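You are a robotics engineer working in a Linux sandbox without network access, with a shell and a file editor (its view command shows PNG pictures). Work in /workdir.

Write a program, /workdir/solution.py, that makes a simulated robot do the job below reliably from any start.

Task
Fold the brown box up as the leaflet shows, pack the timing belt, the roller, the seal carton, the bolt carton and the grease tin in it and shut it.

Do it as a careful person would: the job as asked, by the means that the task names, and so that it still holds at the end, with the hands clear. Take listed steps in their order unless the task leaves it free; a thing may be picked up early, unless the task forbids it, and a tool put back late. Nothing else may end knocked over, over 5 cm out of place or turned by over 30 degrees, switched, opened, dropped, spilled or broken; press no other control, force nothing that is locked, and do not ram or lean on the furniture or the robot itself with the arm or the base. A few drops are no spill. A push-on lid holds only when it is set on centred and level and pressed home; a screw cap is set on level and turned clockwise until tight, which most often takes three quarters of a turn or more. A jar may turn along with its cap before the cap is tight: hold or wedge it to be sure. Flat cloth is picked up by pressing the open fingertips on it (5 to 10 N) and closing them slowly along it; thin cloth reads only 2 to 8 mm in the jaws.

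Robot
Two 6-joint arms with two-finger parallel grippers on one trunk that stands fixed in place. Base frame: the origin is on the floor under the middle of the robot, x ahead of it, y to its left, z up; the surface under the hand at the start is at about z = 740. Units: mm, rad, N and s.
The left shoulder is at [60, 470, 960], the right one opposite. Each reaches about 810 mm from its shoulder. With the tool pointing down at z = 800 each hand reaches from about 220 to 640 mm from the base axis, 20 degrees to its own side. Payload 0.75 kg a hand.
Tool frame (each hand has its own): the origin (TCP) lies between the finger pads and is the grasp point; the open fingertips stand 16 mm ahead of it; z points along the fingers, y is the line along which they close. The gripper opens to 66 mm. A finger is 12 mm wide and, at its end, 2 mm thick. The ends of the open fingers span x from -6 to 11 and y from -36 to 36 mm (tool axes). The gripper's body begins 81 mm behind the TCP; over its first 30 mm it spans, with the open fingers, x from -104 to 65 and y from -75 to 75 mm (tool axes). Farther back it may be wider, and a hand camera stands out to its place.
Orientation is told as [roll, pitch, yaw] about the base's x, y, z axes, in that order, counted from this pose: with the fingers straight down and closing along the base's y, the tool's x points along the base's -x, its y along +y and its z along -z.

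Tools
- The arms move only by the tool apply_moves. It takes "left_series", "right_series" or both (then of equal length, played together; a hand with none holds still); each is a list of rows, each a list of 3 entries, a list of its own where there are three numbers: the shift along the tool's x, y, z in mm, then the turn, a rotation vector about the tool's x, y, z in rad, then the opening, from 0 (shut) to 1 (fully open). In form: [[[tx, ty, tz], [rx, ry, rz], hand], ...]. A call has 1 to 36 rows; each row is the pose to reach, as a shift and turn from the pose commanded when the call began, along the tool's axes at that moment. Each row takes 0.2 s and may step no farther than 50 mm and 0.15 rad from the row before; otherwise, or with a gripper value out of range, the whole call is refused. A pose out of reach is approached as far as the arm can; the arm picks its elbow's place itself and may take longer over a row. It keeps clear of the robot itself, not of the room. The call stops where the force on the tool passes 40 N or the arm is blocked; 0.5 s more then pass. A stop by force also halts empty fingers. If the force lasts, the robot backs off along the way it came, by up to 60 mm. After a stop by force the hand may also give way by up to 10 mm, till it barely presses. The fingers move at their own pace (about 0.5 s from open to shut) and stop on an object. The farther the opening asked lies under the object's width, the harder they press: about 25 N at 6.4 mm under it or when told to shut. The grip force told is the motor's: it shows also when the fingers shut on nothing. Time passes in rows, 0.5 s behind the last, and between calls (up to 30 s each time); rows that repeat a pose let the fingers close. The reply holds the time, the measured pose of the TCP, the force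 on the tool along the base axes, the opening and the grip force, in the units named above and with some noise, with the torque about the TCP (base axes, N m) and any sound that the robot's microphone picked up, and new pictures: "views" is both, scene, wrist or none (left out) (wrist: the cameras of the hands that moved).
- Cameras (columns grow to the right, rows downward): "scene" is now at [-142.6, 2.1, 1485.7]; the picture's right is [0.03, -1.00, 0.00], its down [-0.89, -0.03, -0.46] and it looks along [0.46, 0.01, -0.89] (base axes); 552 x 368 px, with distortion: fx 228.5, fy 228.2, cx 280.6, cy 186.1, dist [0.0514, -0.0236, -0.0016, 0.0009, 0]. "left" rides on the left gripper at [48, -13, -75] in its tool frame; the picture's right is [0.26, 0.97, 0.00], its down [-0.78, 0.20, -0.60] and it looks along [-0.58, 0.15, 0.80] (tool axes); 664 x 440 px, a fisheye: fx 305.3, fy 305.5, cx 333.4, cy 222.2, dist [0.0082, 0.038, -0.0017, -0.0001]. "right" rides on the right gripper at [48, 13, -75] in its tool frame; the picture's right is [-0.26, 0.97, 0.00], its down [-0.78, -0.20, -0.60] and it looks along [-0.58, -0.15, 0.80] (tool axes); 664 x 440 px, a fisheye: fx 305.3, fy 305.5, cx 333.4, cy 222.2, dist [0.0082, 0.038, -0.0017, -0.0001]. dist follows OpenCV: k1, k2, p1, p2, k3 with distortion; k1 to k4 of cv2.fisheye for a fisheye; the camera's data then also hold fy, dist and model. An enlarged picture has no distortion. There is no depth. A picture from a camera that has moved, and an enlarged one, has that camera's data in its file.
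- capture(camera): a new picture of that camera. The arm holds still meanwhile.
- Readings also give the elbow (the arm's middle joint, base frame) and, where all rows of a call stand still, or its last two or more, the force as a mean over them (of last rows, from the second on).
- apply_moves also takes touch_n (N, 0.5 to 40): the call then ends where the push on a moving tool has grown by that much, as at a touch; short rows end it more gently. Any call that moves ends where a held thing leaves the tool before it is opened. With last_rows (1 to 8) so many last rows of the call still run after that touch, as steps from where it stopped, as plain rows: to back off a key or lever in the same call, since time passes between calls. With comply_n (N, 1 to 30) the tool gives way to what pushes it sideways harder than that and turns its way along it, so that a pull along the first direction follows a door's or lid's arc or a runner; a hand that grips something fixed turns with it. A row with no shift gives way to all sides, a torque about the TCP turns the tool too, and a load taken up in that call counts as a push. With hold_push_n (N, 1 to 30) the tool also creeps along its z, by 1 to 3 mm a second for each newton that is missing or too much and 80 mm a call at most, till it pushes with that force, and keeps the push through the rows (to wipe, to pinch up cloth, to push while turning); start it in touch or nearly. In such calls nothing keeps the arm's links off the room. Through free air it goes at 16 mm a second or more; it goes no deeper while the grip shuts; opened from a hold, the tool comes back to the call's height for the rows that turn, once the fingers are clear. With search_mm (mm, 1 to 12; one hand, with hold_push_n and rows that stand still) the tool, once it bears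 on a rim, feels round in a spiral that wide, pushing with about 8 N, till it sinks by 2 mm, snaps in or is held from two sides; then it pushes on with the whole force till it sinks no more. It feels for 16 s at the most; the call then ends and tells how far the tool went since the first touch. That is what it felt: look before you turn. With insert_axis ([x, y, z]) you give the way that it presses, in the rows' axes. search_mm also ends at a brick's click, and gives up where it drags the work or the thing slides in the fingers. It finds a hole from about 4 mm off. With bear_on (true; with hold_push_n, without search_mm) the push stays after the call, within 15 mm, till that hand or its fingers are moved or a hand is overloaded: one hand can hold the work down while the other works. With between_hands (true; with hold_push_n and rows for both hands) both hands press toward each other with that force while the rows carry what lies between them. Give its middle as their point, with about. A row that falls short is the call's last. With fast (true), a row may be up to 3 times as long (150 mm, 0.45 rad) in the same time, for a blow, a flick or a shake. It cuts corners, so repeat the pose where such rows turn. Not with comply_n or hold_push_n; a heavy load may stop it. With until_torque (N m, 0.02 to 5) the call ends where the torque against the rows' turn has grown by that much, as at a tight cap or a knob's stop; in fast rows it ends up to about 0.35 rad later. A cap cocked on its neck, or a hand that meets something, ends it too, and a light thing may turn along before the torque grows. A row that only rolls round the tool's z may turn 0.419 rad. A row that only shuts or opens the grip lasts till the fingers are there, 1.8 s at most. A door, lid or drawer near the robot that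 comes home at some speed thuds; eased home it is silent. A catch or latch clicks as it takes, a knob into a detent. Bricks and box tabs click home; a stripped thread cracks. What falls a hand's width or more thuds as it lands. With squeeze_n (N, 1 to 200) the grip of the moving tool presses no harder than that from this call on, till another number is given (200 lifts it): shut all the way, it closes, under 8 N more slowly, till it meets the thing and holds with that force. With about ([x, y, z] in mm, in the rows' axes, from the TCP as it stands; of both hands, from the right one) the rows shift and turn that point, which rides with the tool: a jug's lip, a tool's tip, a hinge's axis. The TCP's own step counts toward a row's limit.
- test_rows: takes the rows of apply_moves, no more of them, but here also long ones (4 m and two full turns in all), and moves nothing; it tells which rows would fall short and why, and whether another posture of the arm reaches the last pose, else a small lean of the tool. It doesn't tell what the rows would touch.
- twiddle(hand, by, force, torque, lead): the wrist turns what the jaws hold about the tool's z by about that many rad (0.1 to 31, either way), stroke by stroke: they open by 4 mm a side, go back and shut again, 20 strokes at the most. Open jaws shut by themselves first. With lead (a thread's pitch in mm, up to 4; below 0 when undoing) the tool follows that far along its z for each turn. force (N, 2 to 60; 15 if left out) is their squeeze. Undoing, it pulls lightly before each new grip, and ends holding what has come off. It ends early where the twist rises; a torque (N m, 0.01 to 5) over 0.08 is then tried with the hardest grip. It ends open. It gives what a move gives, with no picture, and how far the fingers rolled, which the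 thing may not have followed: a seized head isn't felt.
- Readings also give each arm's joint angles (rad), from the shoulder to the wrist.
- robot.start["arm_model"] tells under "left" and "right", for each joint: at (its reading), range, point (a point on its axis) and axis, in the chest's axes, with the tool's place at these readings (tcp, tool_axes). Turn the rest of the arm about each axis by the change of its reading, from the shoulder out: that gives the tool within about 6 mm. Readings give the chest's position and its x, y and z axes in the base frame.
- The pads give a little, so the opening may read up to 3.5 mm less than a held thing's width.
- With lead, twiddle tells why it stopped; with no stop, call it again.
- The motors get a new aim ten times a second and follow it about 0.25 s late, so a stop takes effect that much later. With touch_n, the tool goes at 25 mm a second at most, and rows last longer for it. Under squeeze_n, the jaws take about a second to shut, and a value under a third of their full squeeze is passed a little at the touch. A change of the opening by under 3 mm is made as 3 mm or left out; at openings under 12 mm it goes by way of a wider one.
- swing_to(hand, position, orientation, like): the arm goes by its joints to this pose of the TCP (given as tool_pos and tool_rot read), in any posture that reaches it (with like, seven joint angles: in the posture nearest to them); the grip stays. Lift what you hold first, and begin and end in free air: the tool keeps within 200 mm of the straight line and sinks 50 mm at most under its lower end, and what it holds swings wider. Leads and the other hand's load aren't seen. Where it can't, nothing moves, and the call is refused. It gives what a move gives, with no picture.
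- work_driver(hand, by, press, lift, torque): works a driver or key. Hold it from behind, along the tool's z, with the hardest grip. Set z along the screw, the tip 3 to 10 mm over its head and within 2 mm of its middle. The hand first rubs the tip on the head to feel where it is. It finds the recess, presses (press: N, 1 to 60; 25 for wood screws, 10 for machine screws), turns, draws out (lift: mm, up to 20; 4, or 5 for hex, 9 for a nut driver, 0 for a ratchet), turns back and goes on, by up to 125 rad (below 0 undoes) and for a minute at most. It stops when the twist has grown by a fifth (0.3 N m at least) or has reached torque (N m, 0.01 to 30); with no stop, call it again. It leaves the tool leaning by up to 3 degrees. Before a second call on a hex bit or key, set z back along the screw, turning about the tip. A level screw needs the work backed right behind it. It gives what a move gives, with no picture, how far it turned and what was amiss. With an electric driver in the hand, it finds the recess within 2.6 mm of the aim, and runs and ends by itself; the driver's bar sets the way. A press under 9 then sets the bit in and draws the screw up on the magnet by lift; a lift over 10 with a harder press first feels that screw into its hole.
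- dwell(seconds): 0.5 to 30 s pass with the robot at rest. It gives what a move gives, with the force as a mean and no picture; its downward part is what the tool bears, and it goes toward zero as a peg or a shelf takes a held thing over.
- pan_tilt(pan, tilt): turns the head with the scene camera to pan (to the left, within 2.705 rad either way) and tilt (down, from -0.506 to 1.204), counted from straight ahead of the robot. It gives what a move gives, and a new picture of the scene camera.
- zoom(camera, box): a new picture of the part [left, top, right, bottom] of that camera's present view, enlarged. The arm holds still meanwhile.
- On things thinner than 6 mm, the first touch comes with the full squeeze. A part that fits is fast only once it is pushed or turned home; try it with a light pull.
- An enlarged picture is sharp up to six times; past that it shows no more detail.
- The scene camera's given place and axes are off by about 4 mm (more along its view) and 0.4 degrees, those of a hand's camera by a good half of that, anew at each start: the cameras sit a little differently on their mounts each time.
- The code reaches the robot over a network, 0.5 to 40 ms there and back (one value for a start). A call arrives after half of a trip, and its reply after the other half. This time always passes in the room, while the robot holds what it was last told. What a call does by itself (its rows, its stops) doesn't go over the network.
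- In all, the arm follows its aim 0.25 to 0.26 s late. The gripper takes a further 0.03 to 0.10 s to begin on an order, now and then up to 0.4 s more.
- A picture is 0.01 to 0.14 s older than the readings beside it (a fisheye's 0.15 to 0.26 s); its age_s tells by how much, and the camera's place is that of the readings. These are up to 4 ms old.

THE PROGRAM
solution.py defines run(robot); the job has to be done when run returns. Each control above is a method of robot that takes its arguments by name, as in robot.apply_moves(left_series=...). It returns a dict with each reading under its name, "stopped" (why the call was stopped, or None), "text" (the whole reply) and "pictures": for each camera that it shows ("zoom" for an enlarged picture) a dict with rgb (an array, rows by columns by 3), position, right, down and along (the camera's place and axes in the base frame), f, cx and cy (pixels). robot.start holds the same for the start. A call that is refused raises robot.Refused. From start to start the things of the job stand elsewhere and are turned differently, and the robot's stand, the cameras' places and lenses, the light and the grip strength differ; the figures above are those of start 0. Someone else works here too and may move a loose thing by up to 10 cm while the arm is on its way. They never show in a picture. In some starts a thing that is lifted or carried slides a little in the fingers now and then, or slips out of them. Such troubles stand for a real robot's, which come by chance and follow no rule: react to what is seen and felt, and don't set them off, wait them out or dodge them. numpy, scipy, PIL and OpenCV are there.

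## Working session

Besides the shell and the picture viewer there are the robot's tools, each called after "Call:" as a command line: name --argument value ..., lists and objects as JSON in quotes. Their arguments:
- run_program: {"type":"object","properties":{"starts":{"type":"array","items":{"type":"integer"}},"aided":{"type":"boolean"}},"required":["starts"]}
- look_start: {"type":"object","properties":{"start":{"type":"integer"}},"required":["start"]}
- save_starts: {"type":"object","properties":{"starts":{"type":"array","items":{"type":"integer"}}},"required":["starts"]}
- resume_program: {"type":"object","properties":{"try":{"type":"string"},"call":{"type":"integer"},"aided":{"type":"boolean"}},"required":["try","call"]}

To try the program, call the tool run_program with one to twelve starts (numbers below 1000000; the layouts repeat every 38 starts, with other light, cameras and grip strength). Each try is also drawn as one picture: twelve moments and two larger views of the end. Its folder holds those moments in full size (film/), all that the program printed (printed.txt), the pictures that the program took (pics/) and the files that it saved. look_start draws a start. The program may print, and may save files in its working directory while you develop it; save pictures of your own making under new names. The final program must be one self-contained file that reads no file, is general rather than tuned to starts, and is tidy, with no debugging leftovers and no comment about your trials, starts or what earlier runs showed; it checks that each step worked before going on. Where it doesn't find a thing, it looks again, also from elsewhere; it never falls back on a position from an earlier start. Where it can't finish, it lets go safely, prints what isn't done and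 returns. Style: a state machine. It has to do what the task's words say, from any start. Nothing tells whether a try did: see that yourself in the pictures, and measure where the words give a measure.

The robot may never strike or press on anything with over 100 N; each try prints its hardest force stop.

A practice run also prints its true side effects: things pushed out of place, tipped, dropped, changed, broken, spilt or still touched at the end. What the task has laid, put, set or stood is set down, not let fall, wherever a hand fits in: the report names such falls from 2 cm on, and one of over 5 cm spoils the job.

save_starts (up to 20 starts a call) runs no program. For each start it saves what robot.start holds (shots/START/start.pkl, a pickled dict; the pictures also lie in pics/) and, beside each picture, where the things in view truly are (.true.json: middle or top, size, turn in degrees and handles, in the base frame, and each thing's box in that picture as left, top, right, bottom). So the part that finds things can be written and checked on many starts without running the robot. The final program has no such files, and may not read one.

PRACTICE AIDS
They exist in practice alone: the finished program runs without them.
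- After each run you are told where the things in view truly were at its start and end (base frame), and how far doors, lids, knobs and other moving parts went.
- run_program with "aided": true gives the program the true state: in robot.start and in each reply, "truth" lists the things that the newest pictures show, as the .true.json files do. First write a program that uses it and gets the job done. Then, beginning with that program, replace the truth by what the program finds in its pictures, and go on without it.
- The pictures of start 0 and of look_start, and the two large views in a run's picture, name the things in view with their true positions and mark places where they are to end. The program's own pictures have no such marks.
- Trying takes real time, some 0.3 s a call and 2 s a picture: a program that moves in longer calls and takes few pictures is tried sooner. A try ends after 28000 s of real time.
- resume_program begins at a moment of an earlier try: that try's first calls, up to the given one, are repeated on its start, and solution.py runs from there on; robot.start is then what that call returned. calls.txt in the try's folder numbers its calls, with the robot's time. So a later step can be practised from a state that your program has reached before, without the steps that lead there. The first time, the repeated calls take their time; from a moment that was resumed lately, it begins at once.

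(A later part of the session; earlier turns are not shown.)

View /tmp/a.png

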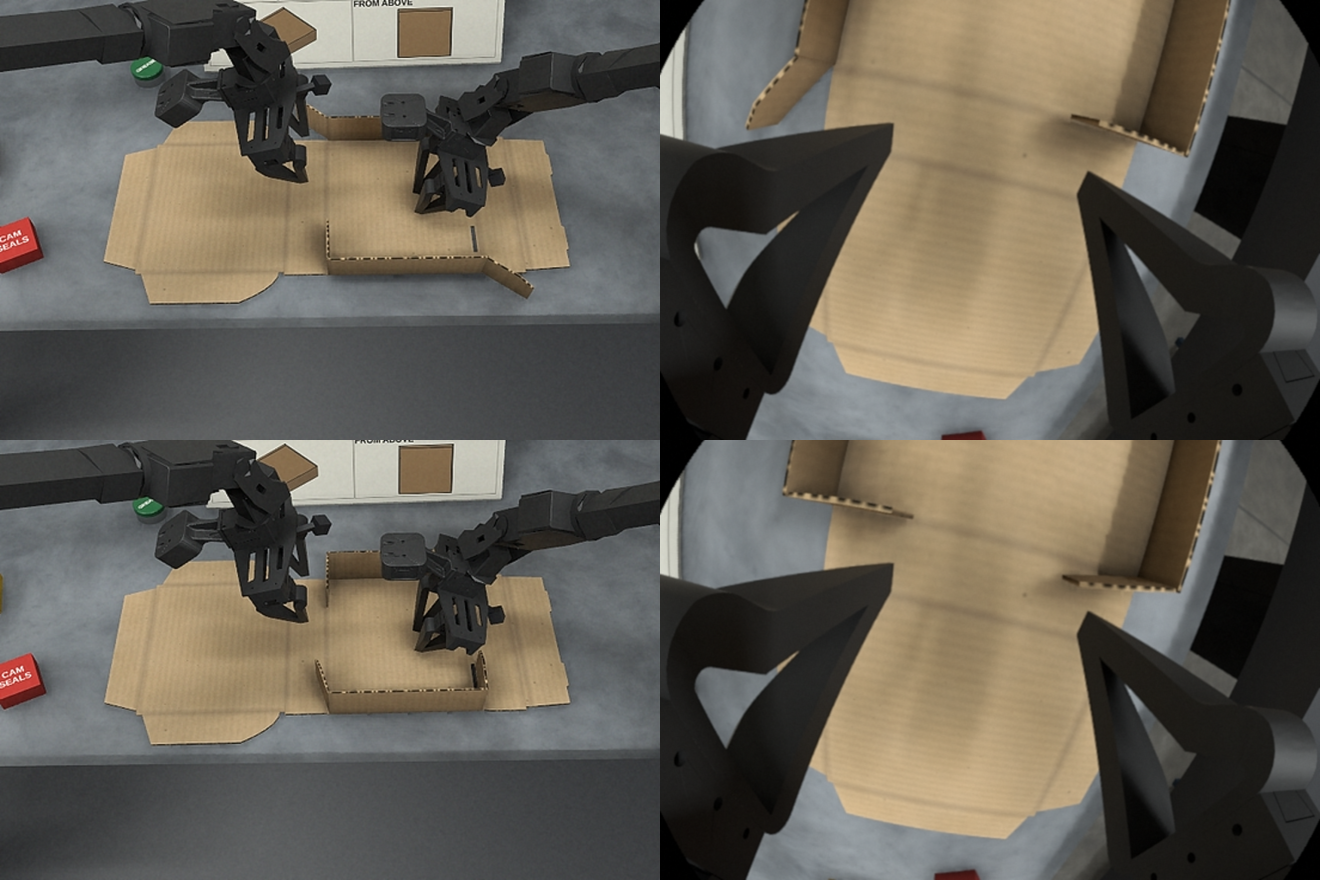

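```bash
cd /workdir && wc -l src/*.py && cat src/p1_model.py
```

```text
  283 src/p1_model.py
  316 src/p2_arms.py
  345 src/p3_vision.py
  135 src/p4_bench.py
  589 src/p5_skills.py
  257 src/p6_job.py
 1925 total
"""Fold a die-cut box with two arms, pack five parts into it and shut it.

Lengths are in mm and forces in N; hinge angles and leans are in degrees, joint angles and yaws in rad.
The box frame has its origin on the table under the middle of the box floor, with Y toward the lid.
"Far" and "near" are the box's +X and -X sides.
"""
from collections import Counter, namedtuple
from functools import partial
from itertools import product

import cv2
import numpy as np
from scipy.ndimage import gaussian_filter1d

TABLE = 740.0
ZERO = np.zeros(3)
EX, EY, UP = np.eye(3)


class Trouble(Exception):
    """A step did not work; the state machine clears the hands and tries it again."""


# ------------------------------------------------------------------------------------------- geometry

def unit(v):
    return np.asarray(v, float) / np.linalg.norm(v)


def rotation(vector):
    return cv2.Rodrigues(np.array(vector, float))[0]


def rotation_vector(matrix):
    return cv2.Rodrigues(np.array(matrix, float))[0].ravel()


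def roll(a):
    c, s = np.cos(a), np.sin(a)
    return np.array([[1, 0, 0], [0, c, -s], [0, s, c]])


def pitch(a):
    c, s = np.cos(a), np.sin(a)
    return np.array([[c, 0, s], [0, 1, 0], [-s, 0, c]])


def yaw(a):
    c, s = np.cos(a), np.sin(a)
    return np.array([[c, -s, 0], [s, c, 0], [0, 0, 1]])


def heading(degrees):
    return np.array([np.cos(np.radians(degrees)), np.sin(np.radians(degrees))])


def tool_axes(closing, lean=ZERO):
    """Axes of a hand that points down and closes along `closing`, its wrist tilted by the vector `lean`."""
    y = unit(closing)
    return rotation(np.cross(UP, np.radians(lean))) @ np.column_stack([np.cross(y, -UP), y, -UP])


def grid(low, high, step):
    """Points on the table, x by y."""
    x, y = np.meshgrid(np.arange(low[0], high[0], step), np.arange(low[1], high[1], step), indexing='ij')
    return np.dstack([x, y, np.full(x.shape, TABLE)])


def hull(points):
    """The corners of the convex hull of plane points, counter-clockwise, as indices."""
    return cv2.convexHull(np.asarray(points, np.float32), returnPoints=False).ravel()


def outward(polygon):
    side = np.roll(polygon, -1, 0) - polygon
    return np.c_[side[:, 1], -side[:, 0]] / np.maximum(np.linalg.norm(side, axis=1), 1e-9)[:, None]


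def outside(polygon, points):
    """How far points lie beyond the sides of a convex polygon (negative inside)."""
    normals = outward(polygon)
    return (points @ normals.T - (normals * polygon).sum(1)).max(-1)


def gap(a, b):
    """The distance between two convex polygons (negative if they overlap)."""
    return max((q @ outward(p).T - (outward(p) * p).sum(1)).min(0).max() for p, q in ((a, b), (b, a)))


Solid = namedtuple('Solid', 'centre axes half')


def block(low, high, axes=np.eye(3), origin=ZERO):
    low, high = np.array(low, float), np.array(high, float)
    return Solid(origin + axes @ (low + high) / 2, axes, (high - low) / 2)


def estimate(residuals, spread, tolerance, start):
    """Parameters that bring the residuals toward zero, outliers aside; `spread` is how large each may be."""
    x = np.array(start, float)
    for _ in range(3):
        now = residuals(x)
        slope = np.column_stack([(residuals(x + step / 1000) - now) * 1000 for step in np.diag(spread)])
        weighted = slope.T * 0.2 / (tolerance ** 2 + now ** 2)
        x -= spread * np.linalg.solve(weighted @ slope + np.eye(len(x)), weighted @ now + x / spread)
    return x


def climb(score, start, steps):
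    """The nearest peak of a score, by trial steps that are halved twice."""
    x, best = np.array(start, float), score(start)
    for size in (1, 0.5, 0.25):
        for _ in range(12):
            trials = [x + sign * size * step for step in np.diag(steps) if step.any() for sign in (1, -1)]
            scores = [score(trial) for trial in trials]
            if max(scores) <= best:
                break
            x, best = trials[np.argmax(scores)], max(scores)
    return x


class Solids:
    """A set of oriented blocks that tells its distance from spheres."""

    def __init__(self, solids):
        self.centres, self.axes, self.halves = (np.array(v) for v in zip(*solids))

    def distance(self, spheres):
        beyond = np.abs((spheres[:, :3] - self.centres[:, None]) @ self.axes) - self.halves[:, None]
        distance = np.linalg.norm(np.maximum(beyond, 0), axis=2) + np.minimum(beyond.max(2), 0)
        return (distance - spheres[:, 3]).min()


def sphere_gap(a, b):
    return (np.linalg.norm(a[:, None, :3] - b[:, :3], axis=2) - a[:, 3:] - b[:, 3]).min()


# ------------------------------------------------------------------------------------------- the things

CARD = 3.0
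WALL, WALL_TOP, INNER_WALL, LID, FLAP = 48.1, 6.7, 45.9, 173.0, 40.0
HALF_X, HALF_Y, EAR_Y, WING_X = 101.5, 91.6, 88.2, 97.0
SIDES = {'far': 1, 'near': -1}
FRONT = ('front wall', 'wall top', 'inner wall')

Panel = namedtuple('Panel', 'parent hinge axis corners')


def make_panels():
    """The blank lying flat, parents first. A positive angle lifts a panel toward its parent's inner face."""
    panels = {}

    def add(name, parent, hinge, away, outline):
        corners = np.array([(x, y, z) for z in (0, CARD) for x, y in outline], float)
        panels[name] = Panel(parent, np.r_[hinge, CARD / 2], np.cross(away, UP), corners)

    def across(*half):
        return [(s * x, y) for x, y in half for s in (1, -1)]

    add('floor', None, (0, 0), EX, across((HALF_X, -HALF_Y), (HALF_X, HALF_Y)))
    add('front wall', 'floor', (0, -HALF_Y), -EY, across((103, -HALF_Y), (103, -139.7)))
    add('wall top', 'front wall', (0, -139.7), -EY, across((99, -139.7), (99, -146.4)))
    add('inner wall', 'wall top', (0, -146.4), -EY, across((98.7, -146.4), (95.8, -192.3)))
    add('back wall', 'floor', (0, HALF_Y), EY, across((HALF_X, HALF_Y), (HALF_X, 139.7)))
    add('lid', 'back wall', (0, 139.7), EY, across((WING_X, 139.7), (WING_X, 312.7)))
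    add('flap', 'lid', (0, 312.7), EY, across((93, 312.7), (81, 352.7)))
    for end, s in SIDES.items():
        def mirrored(*outline):
            return [(s * x, y) for x, y in outline]

        add(f'{end} tab', 'inner wall', (0, -192.3), -EY,
            mirrored((38.5, -192.3), (40.5, -195.3), (71.5, -195.3), (73.5, -192.3)))
        add(f'{end} side', 'floor', (s * HALF_X, 0), s * EX,
            mirrored((HALF_X, -EAR_Y), (149.6, -EAR_Y), (149.6, EAR_Y), (HALF_X, EAR_Y)))
        add(f'{end} front ear', f'{end} side', (0, -EAR_Y), -EY,
            mirrored((104.5, -EAR_Y), (104.5, -148.2), (137.5, -148.2), (147.6, -128.2), (147.6, -EAR_Y)))
        add(f'{end} back ear', f'{end} side', (0, EAR_Y), EY,
            mirrored((104.5, EAR_Y), (104.5, 143.2), (138, 143.2), (147.6, 123.2), (147.6, EAR_Y)))
        add(f'{end} wing', 'lid', (s * WING_X, 0), s * EX,
            mirrored((WING_X, 146), (104, 147.5), (113, 153), (122, 163), (130, 175.5), (137, 189), (137, 290.5),
                     (WING_X, 306)))
    return panels


PANELS = make_panels()


def spring_back(angle):
    """Where a crease comes to rest after it was bent this far."""
    return max(0.0, 0.65 * (angle - 15))


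def spring(angle, farthest=0.0):
    """How far (rad) a crease at `angle` is strained, once it has been bent as far as `farthest`."""
    return max(0.0, np.radians(angle - max(0.0, 0.68 * (max(farthest, angle) - 15))))


class Box:
    """Where the box stands and how each crease is bent."""

    def __init__(self, x, y, turn, angles=None):
        self.place = np.array([x, y, turn], float)
        self.angles = dict(angles or dict.fromkeys(PANELS, 0.0))

    @property
    def axes(self):
        return yaw(self.place[2])

    @property
    def origin(self):
        return np.r_[self.place[:2], TABLE]

    def at(self, *point):
        return self.origin + self.axes @ np.array(point, float)

    def local(self, point):
        return (point - self.origin) @ self.axes

    def tool(self, closing, lean=ZERO):
        return self.axes @ tool_axes(closing, lean)

    def changed(self, by=ZERO, angles=()):
        return Box(*(self.place + by), {**self.angles, **dict(angles)})

    def frames(self):
        """For each panel the turn and shift that take its flat coordinates to the base frame."""
        frames = {None: (self.axes, self.origin)}
        for name, panel in PANELS.items():
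            axes, shift = frames[panel.parent]
            bend = rotation(panel.axis * np.radians(self.angles[name]))
            frames[name] = axes @ bend, shift + axes @ (panel.hinge - bend @ panel.hinge)
        del frames[None]
        return frames

    def corners(self):
        return [PANELS[name].corners @ axes.T + shift for name, (axes, shift) in self.frames().items()]

    def solids(self):
        return [block(PANELS[name].corners.min(0), PANELS[name].corners.max(0), *frame)
                for name, frame in self.frames().items()]


# size: length, width, height; slot: its place in the box; closing: the box axis along which it is held there
Kind = namedtuple('Kind', 'size shape slot closing')
KINDS = {
    'timing belt': Kind((137, 43, 26), 'oval', (-52, 7), EX),
    'roller': Kind((50, 50, 27), 'round', (63, -29), EY),
    'seal carton': Kind((50, 50, 22), 'square', (4, 38), EY),
    'bolt carton': Kind((62, 36, 24), 'oblong', (3, -31), EX),
    'grease tin': Kind((44, 44, 24), 'round', (62, 38), EY),
}


class Item:
    """A part to be packed: the middle of its underside and the yaw of its length."""

    def __init__(self, name, foot, turn=0.0):
        self.name, self.kind = name, KINDS[name]
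        self.foot, self.turn = np.array(foot, float), turn

    def outline(self, inset=0):
        length, width = np.array(self.kind.size[:2]) - 2 * inset
        if self.kind.shape in ('square', 'oblong'):
            flat = np.array([(1, 1), (-1, 1), (-1, -1), (1, -1)]) * (length / 2, width / 2)
        else:
            flat = heading(np.arange(7.5, 360, 15)).T * width / 2
            flat[:, 0] += np.sign(flat[:, 0]) * (length - width) / 2
        return flat @ yaw(self.turn)[:2, :2].T + self.foot[:2]

    def corners(self, inset=0, bottom=0):
        return np.array([(x, y, self.foot[2] + z) for z in (bottom, self.kind.size[2]) for x, y in self.outline(inset)])

    def solid(self):
        length, width, height = self.kind.size
        return block((-length / 2, -width / 2, 0), (length / 2, width / 2, height), yaw(self.turn), self.foot)

    def spheres(self):
        length, width, height = self.kind.size
        return np.array([np.r_[self.foot + yaw(self.turn) @ (x, y, height / 2), 15]
                         for x in np.linspace(12 - length / 2, length / 2 - 12, 2 + length // 60)
                         for y in (12 - width / 2, width / 2 - 12)])
```

```bash
cd /workdir && cat src/p2_arms.py
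```

```text
# ------------------------------------------------------------------------------------------- the arms

UPPER_ARM, ELBOW_BEND, FOREARM, WRIST = np.hypot(59.55, 300), np.arctan2(59.55, 300), 300.0, 200.0
JOINT_LOW = np.array([-3.03, -1.79, 0.25, -3.0, 0.03, -3.0])
JOINT_HIGH = np.array([3.03, 1.2, 3.08, 3.0, 2.15, 3.0])
COMPLIANCE = np.array([15, 3.3, 3.8, 11, 4.5, 80]) * 1e-3     # rad per N m
LAG_UP = np.array([2, 6, 6, 2, 1, 3]) * 1e-3                  # how far a joint stays behind its aim, rising
LAG_DOWN = np.array([-2, -19, -6, -2, -6, -2]) * 1e-3         # and falling
FINGERS_DOWN = np.diag([-1.0, 1.0, -1.0])
OPEN = 66.0
PLATFORM_EDGE, PLATFORM_TOP = 185.0, 813.0
OWN_BODY = [block((-400, -700, 600), (PLATFORM_EDGE, 700, PLATFORM_TOP)),
            block((0, 410, 800), (120, 530, 1000)), block((0, -530, 800), (120, -410, 1000))]

HAND_SPHERES = np.array([(-2, y, -83, 21) for y in (-57, -29, 0, 29, 57)]
                        + [(x, 0, -113, 28) for x in (-10, -40, -68, -92)]
                        + [(50, 0, -80, 24), (0, 0, -150, 38), (0, 0, -195, 42)], float)
FINGER_SPHERES = np.array([(-14, 14, -48, 15), (10, 14, -48, 15), (0, 9, -24, 14), (2, 6, -5, 9), (3, 2, 10, 6)], float)

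# A pose on a straight way: a fingertip's place, the tool's axes, the opening, the force to exert, the rows to take.
Way = namedtuple('Way', 'tip axes opening push rows', defaults=(ZERO, None))
# One row: the true joint angles wanted, the lag and push allowed for, the opening, the joint angles to ask for.
Row = namedtuple('Row', 'joints lag push opening order')


def fingertip(opening, finger=0):
    """The tip of the finger on the tool's +y or -y side (1, -1), or the point between both (0)."""
    return np.array([3.4, finger * opening / 2, 16.0])


class Arm:
    """One soft arm, steered by its true pose: the joints' zero errors, friction and give are allowed for."""

    def __init__(self, body, name):
        self.body, self.name = body, name
        self.sign = 1.0 if name == 'right' else -1.0
        self.shoulder = np.array([60.0, -self.sign * 470, 960.0])
        self.offsets = np.zeros(6)
        self.load = np.zeros((0, 4))
        self.sent = self.reading()
        self.row = Row(self.joints(), (LAG_UP + LAG_DOWN) / 2, ZERO, self.width, None)

    # ---- kinematics

    def forward(self, q):
        """The tool's place and axes, the elbow and the wrist."""
        swing = yaw(self.sign * q[0])
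        elbow = self.shoulder + swing @ pitch(q[1] + ELBOW_BEND)[:, 2] * UPPER_ARM
        forearm = swing @ pitch(q[1] + q[2])
        wrist = elbow + forearm[:, 2] * FOREARM
        axes = forearm @ yaw(self.sign * q[3]) @ pitch(q[4]) @ yaw(self.sign * q[5])
        return wrist + axes[:, 2] * WRIST, axes, elbow, wrist

    def inverse(self, place, axes):
        wrist = place - axes[:, 2] * WRIST - self.shoulder
        cosine = np.clip((wrist @ wrist - UPPER_ARM ** 2 - FOREARM ** 2) / (2 * UPPER_ARM * FOREARM), -1, 1)
        bend, swing = np.arccos(cosine), np.arctan2(wrist[1], wrist[0])
        lift = (np.arctan2(np.hypot(*wrist[:2]), wrist[2])
                - np.arctan2(FOREARM * np.sin(bend), UPPER_ARM + FOREARM * cosine))
        m = (yaw(swing) @ pitch(lift + bend)).T @ axes
        return np.array([self.sign * swing, lift - ELBOW_BEND, bend + ELBOW_BEND,
                         self.sign * np.arctan2(m[1, 2], m[0, 2]), np.arccos(np.clip(m[2, 2], -1, 1)),
                         self.sign * np.arctan2(m[2, 1], -m[2, 0])])

    def solve(self, way, finger=0):
        q = self.inverse(way.tip - way.axes @ fingertip(way.opening, finger), way.axes)
        return q if np.all((q > JOINT_LOW) & (q < JOINT_HIGH)) else None

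    def jacobian(self, q):
        place, axes, elbow, wrist = self.forward(q)
        swing = yaw(self.sign * q[0])
        forearm = swing @ pitch(q[1] + q[2])
        joint_axes = np.array([self.sign * UP, swing[:, 1], swing[:, 1], self.sign * forearm[:, 2],
                               (forearm @ yaw(self.sign * q[3]))[:, 1], self.sign * axes[:, 2]])
        levers = place - np.array([self.shoulder, self.shoulder, elbow, wrist, wrist, wrist])
        return np.c_[np.cross(joint_axes, levers) / 1000, joint_axes].T

    def spheres(self, q=None, opening=None):
        """Spheres (x, y, z, radius) that cover the hand, what it carries and the arm."""
        place, axes, elbow, wrist = self.forward(self.row.joints if q is None else q)
        finger = FINGER_SPHERES + (0, (self.row.opening if opening is None else opening) / 2, 0, 0)
        hand = np.vstack([finger, finger * (1, -1, 1, 1), HAND_SPHERES, self.load])
        hand[:, :3] = hand[:, :3] @ axes.T + place
        links = np.vstack([np.linspace(wrist, elbow, 7)[1:], np.linspace(elbow, self.shoulder, 7)[1:4]])
        return np.vstack([hand, np.c_[links, np.full(len(links), 38)]])

    # ---- readings

    @property
    def other(self):
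        return self.body.left if self is self.body.right else self.body.right

    @property
    def width(self):
        return min(OPEN, self.body.last[f'{self.name}_grip_width'])

    @property
    def squeeze(self):
        return self.body.last[f'{self.name}_grasp_force']

    @property
    def force(self):
        return np.array(self.body.last.get(f'{self.name}_mean force', self.body.last[f'{self.name}_ft_force']))

    @property
    def axes(self):
        return self.forward(self.row.joints)[1]

    def reading(self):
        about_x, about_y, about_z = self.body.last[f'{self.name}_tool_rot']
        return (np.array(self.body.last[f'{self.name}_tool_pos'], float),
                yaw(about_z) @ pitch(about_y) @ roll(about_x) @ FINGERS_DOWN)

    def joints(self):
        q = np.delete(self.body.last[f'{self.name}_joint angles'], 2)
        (place, axes), (rough_place, rough_axes) = self.reading(), self.forward(q)[:2]
        j = self.jacobian(q)
        error = np.r_[(place - rough_place) / 1000, rotation_vector(axes @ rough_axes.T)]
        return q + np.linalg.solve(j.T @ j + 1e-4 * np.eye(6), j.T @ error) + self.offsets

    def tip(self, finger=0):
        place, axes = self.forward(self.joints())[:2]
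        return place + axes @ fingertip(self.width, finger)

    def set_offsets(self, offsets):
        self.row = self.row._replace(joints=self.row.joints + offsets - self.offsets)
        self.offsets = offsets

    # ---- planning

    def line(self, ways, finger=0, step=25, turn=0.1):
        """Rows that take a fingertip straight from pose to pose."""
        q, lag, push, opening, _ = self.row
        place, axes = self.forward(q)[:2]
        tip, rows = place + axes @ fingertip(opening, finger), []
        for way in ways:
            spin = rotation_vector(axes.T @ way.axes)
            count = way.rows or int(np.ceil(max(
                1, np.linalg.norm(way.tip - tip) / step, np.linalg.norm(spin) / turn,
                np.linalg.norm(way.push - push) / 6, abs(finger * (way.opening - opening)) / 6)))
            for u in np.arange(1, count + 1) / count:
                now = Way(tip + u * (way.tip - tip), axes @ rotation(u * spin),
                          opening + u * (way.opening - opening), push + u * (way.push - push))
                goal = self.solve(now, finger)
                if goal is None or np.abs(goal - q).max() > 1.5:
                    raise Trouble(f'a pose is out of the {self.name} hand\'s reach')
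                lag, q = np.clip(lag + 4 * (goal - q), LAG_DOWN, LAG_UP), goal
                lever = now.axes @ fingertip(now.opening, finger) / 1000
                torque = self.jacobian(q).T @ np.r_[now.push, np.cross(lever, now.push)]
                rows.append(Row(q, lag, now.push, now.opening, q - self.offsets + lag + COMPLIANCE * torque))
            tip, axes, opening, push = way[:4]
        return rows

    def clearance(self, q, opening, solids):
        spheres = self.spheres(q, opening)
        return min(solids.distance(spheres), sphere_gap(spheres, self.other.spheres()))

    def ease(self, ways, solids, finger=0, room=20):
        """How far a run of poses keeps from the joints' limits and from obstacles: 1 is ample, 0 is not at all."""
        limits, free, before = 1.0, 1.0, None
        for way in ways:
            q = self.solve(way, finger)
            if q is None or (before is not None and np.abs(q - before).max() > 2):
                return -9.0
            limits = min(limits, min(*(q - JOINT_LOW), *(JOINT_HIGH - q), q[2] - JOINT_LOW[2] - 0.15) / 0.3)
            free, before = min(free, self.clearance(q, way.opening, solids) / room), q
        return 0.9 * min(limits, free) + 0.1 * max(limits, free)

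    def between(self, a, b, fine=1):
        stride = np.linalg.norm(self.forward(a)[0] - self.forward(b)[0])
        return np.linspace(a, b, 1 + int(np.ceil(fine * max(1, np.abs(b - a).sum() / 0.2, stride / 35))))[1:]

    def route(self, goal, opening, solids, margin):
        """Joint angles to pass on a free way to `goal`, found by growing a tree from each end."""
        start, random = self.row.joints, np.random.default_rng(0)
        ends = [(q, self.clearance(q, opening, solids)) for q in (start, goal)]

        def free(a, b):
            return all(self.clearance(q, opening, solids)
                       > min(margin, *(room - 2 + 20 * np.abs(q - end)[:3].sum() for end, room in ends))
                       for q in random.permutation(self.between(a, b, 2)))

        if free(start, goal):
            return [goal]
        trees = [[start]], [[goal]]
        for n in range(500):
            spread = min(1.0, 0.15 + n / 120)
            q = start + np.clip(random.uniform(-0.3, 1.3), 0, 1) * (goal - start)
            q = q + spread * random.normal((-0.1, -0.3, 0, 0, 0, 0), (0.25, 0.2, 0.25, 0.3, 0.3, 0.4))
            q = np.clip(q, JOINT_LOW + 0.12, JOINT_HIGH - 0.05)
            if self.clearance(q, opening, solids) < margin / 2:
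                continue
            joined = []
            for tree in trees:
                nearest = min(tree, key=lambda path: np.abs(path[-1] - q) @ (3, 3, 3, 1, 1, 0.5))
                branch = next((path for path in (tree[0], nearest) if free(path[-1], q)), None)
                if branch:
                    tree.append(branch + [q])
                    joined.append(tree[-1])
            if len(joined) == 2:
                return joined[0][1:] + joined[1][-2::-1]
        raise Trouble(f'no free way for the {self.name} hand')

    # ---- moving

    def move(self, *ways, finger=0, step=25, turn=0.1, **options):
        if not self.body.play({self: self.line(ways, finger, step, turn)}, **options):
            self.body.play({self: self.line(ways[-1:], finger, step, turn)}, **options)

    def shift(self, by, opening=None, push=ZERO, rows=None, **options):
        """Move from where the hand truly is, keeping its orientation."""
        opening = self.row.opening if opening is None else opening
        self.move(Way(self.tip() + by, self.axes, opening, push, rows), **options)

    def travel(self, way, solids, finger=0, margin=15):
        """Go to a pose through free air."""
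        goal = self.solve(way, finger)
        if goal is None:
            raise Trouble(f'a pose is out of the {self.name} hand\'s reach')
        q, rows = self.row.joints, []
        for corner in self.route(goal, max(way.opening, self.width), solids, margin):
            lag = np.clip(self.row.lag + 4 * (corner - q), LAG_DOWN, LAG_UP)
            rows += [Row(p, lag, ZERO, way.opening, p - self.offsets + lag) for p in [*self.between(q, corner), corner]]
            q = corner
        self.body.play({self: rows})

    def wait(self, seconds, **options):
        self.body.play({self: [self.row._replace(order=None)] * max(1, round(seconds / 0.2))}, **options)

    def settle(self, tip, finger=0):
        """Trim the push until the fingertip, in free air, is at `tip`; returns the push that this takes."""
        for _ in range(4):
            error = tip - self.tip(finger)
            if np.linalg.norm(error) < 1:
                break
            j = self.jacobian(self.row.joints)[:3]
            push = self.row.push + np.linalg.solve(1000 * (j * COMPLIANCE) @ j.T + 0.5 * np.eye(3), error)
            self.move(Way(tip, self.axes, self.row.opening, push, 1), finger=finger)
        return self.row.push

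    def descend(self, way, levels):
        """Go down toward a pose by stages, taking up the arm's error on the way; returns the pose to ask for."""
        bias = np.zeros(3)
        for stage, level in enumerate(levels):
            self.move(way._replace(tip=way.tip + level * UP + bias), step=10)
            error = way.tip + level * UP - self.tip()
            if stage and error[2] < -9:
                raise Trouble(f'the {self.name} hand came down on something')
            bias += 0.8 * error
        return way._replace(tip=way.tip + bias)

    def bear(self, way, force, finger=0):
        """Come down on something and push until the motors report this force; returns the push that this takes."""
        push = way.push - 0.6 * force * UP
        self.move(way._replace(push=push), way._replace(push=push, rows=3), finger=finger, step=5)
        push = push - np.clip(force - self.force[2], 0, 0.6 * force) * UP
        self.move(way._replace(push=push), finger=finger)
        return push


class Body:
    """Both arms and the link to the robot."""

    def __init__(self, robot):
        self.robot, self.last, self.clicks = robot, robot.start, 0
        self.left, self.right = self.arms = Arm(self, 'left'), Arm(self, 'right')

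    def play(self, plans, **options):
        """Run rows on one arm or both. False: card slid out of the fingers. Any other stop raises Trouble."""
        series = {arm: self.fill(arm, rows) for arm, rows in plans.items()}
        length = max(map(len, series.values()))
        for first in range(0, length, 36):
            part = {arm: (steps + steps[-1:] * length)[first:min(first + 36, length)] for arm, steps in series.items()}
            for arm, steps in part.items():
                start, axes = arm.sent
                options[f'{arm.name}_series'] = [
                    [(axes.T @ (place - start)).tolist(), rotation_vector(axes.T @ turned).tolist(),
                     float(np.clip(row.opening / OPEN, 0, 1))] for (place, turned), row in steps]
            self.last = self.robot.apply_moves(**options)
            for arm, steps in part.items():
                arm.sent, arm.row = steps[-1]
            self.clicks += sum(line.count('click') for line in self.last['text'].split('\n') if 'heard' in line)
            if self.last['stopped'] or 'out of reach' in self.last['text']:
                return self.halted(series)
        return True

    @staticmethod
    def fill(arm, rows):
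        """The tool poses to ask for, with more of them wherever a row would be too long."""
        (place, axes), steps = arm.sent, []
        for row in rows:
            goal, goal_axes = (place, axes) if row.order is None else arm.forward(row.order)[:2]
            spin = rotation_vector(axes.T @ goal_axes)
            count = 1 + int(max(np.linalg.norm(goal - place) / 48, np.linalg.norm(spin) / 0.145))
            steps += [((place + u * (goal - place), axes @ rotation(u * spin)), row)
                      for u in np.arange(1, count + 1) / count]
            place, axes = goal, goal_axes
        return steps

    def halted(self, moving):
        """After a stop the robot counts from where the hands are, so a hand that was pressing is told again."""
        stopped, slipped = self.last['stopped'], 'held thing' in self.last['text']
        pressing = {arm: [arm.row._replace(order=arm.inverse(*arm.sent))] * 2 for arm in self.arms if arm not in moving}
        for arm in self.arms if stopped else moving:
            arm.sent = arm.reading()
            if arm in moving or not slipped:
                arm.row = arm.row._replace(joints=arm.joints(), push=ZERO)
        if not slipped:
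            raise Trouble(f'a move was stopped: {stopped or "out of reach"}')
        if pressing and not self.play(pressing):
            self.play(pressing)
        if any(len(arm.load) for arm in moving):
            raise Trouble('a part slipped out of the fingers')
        return False
```

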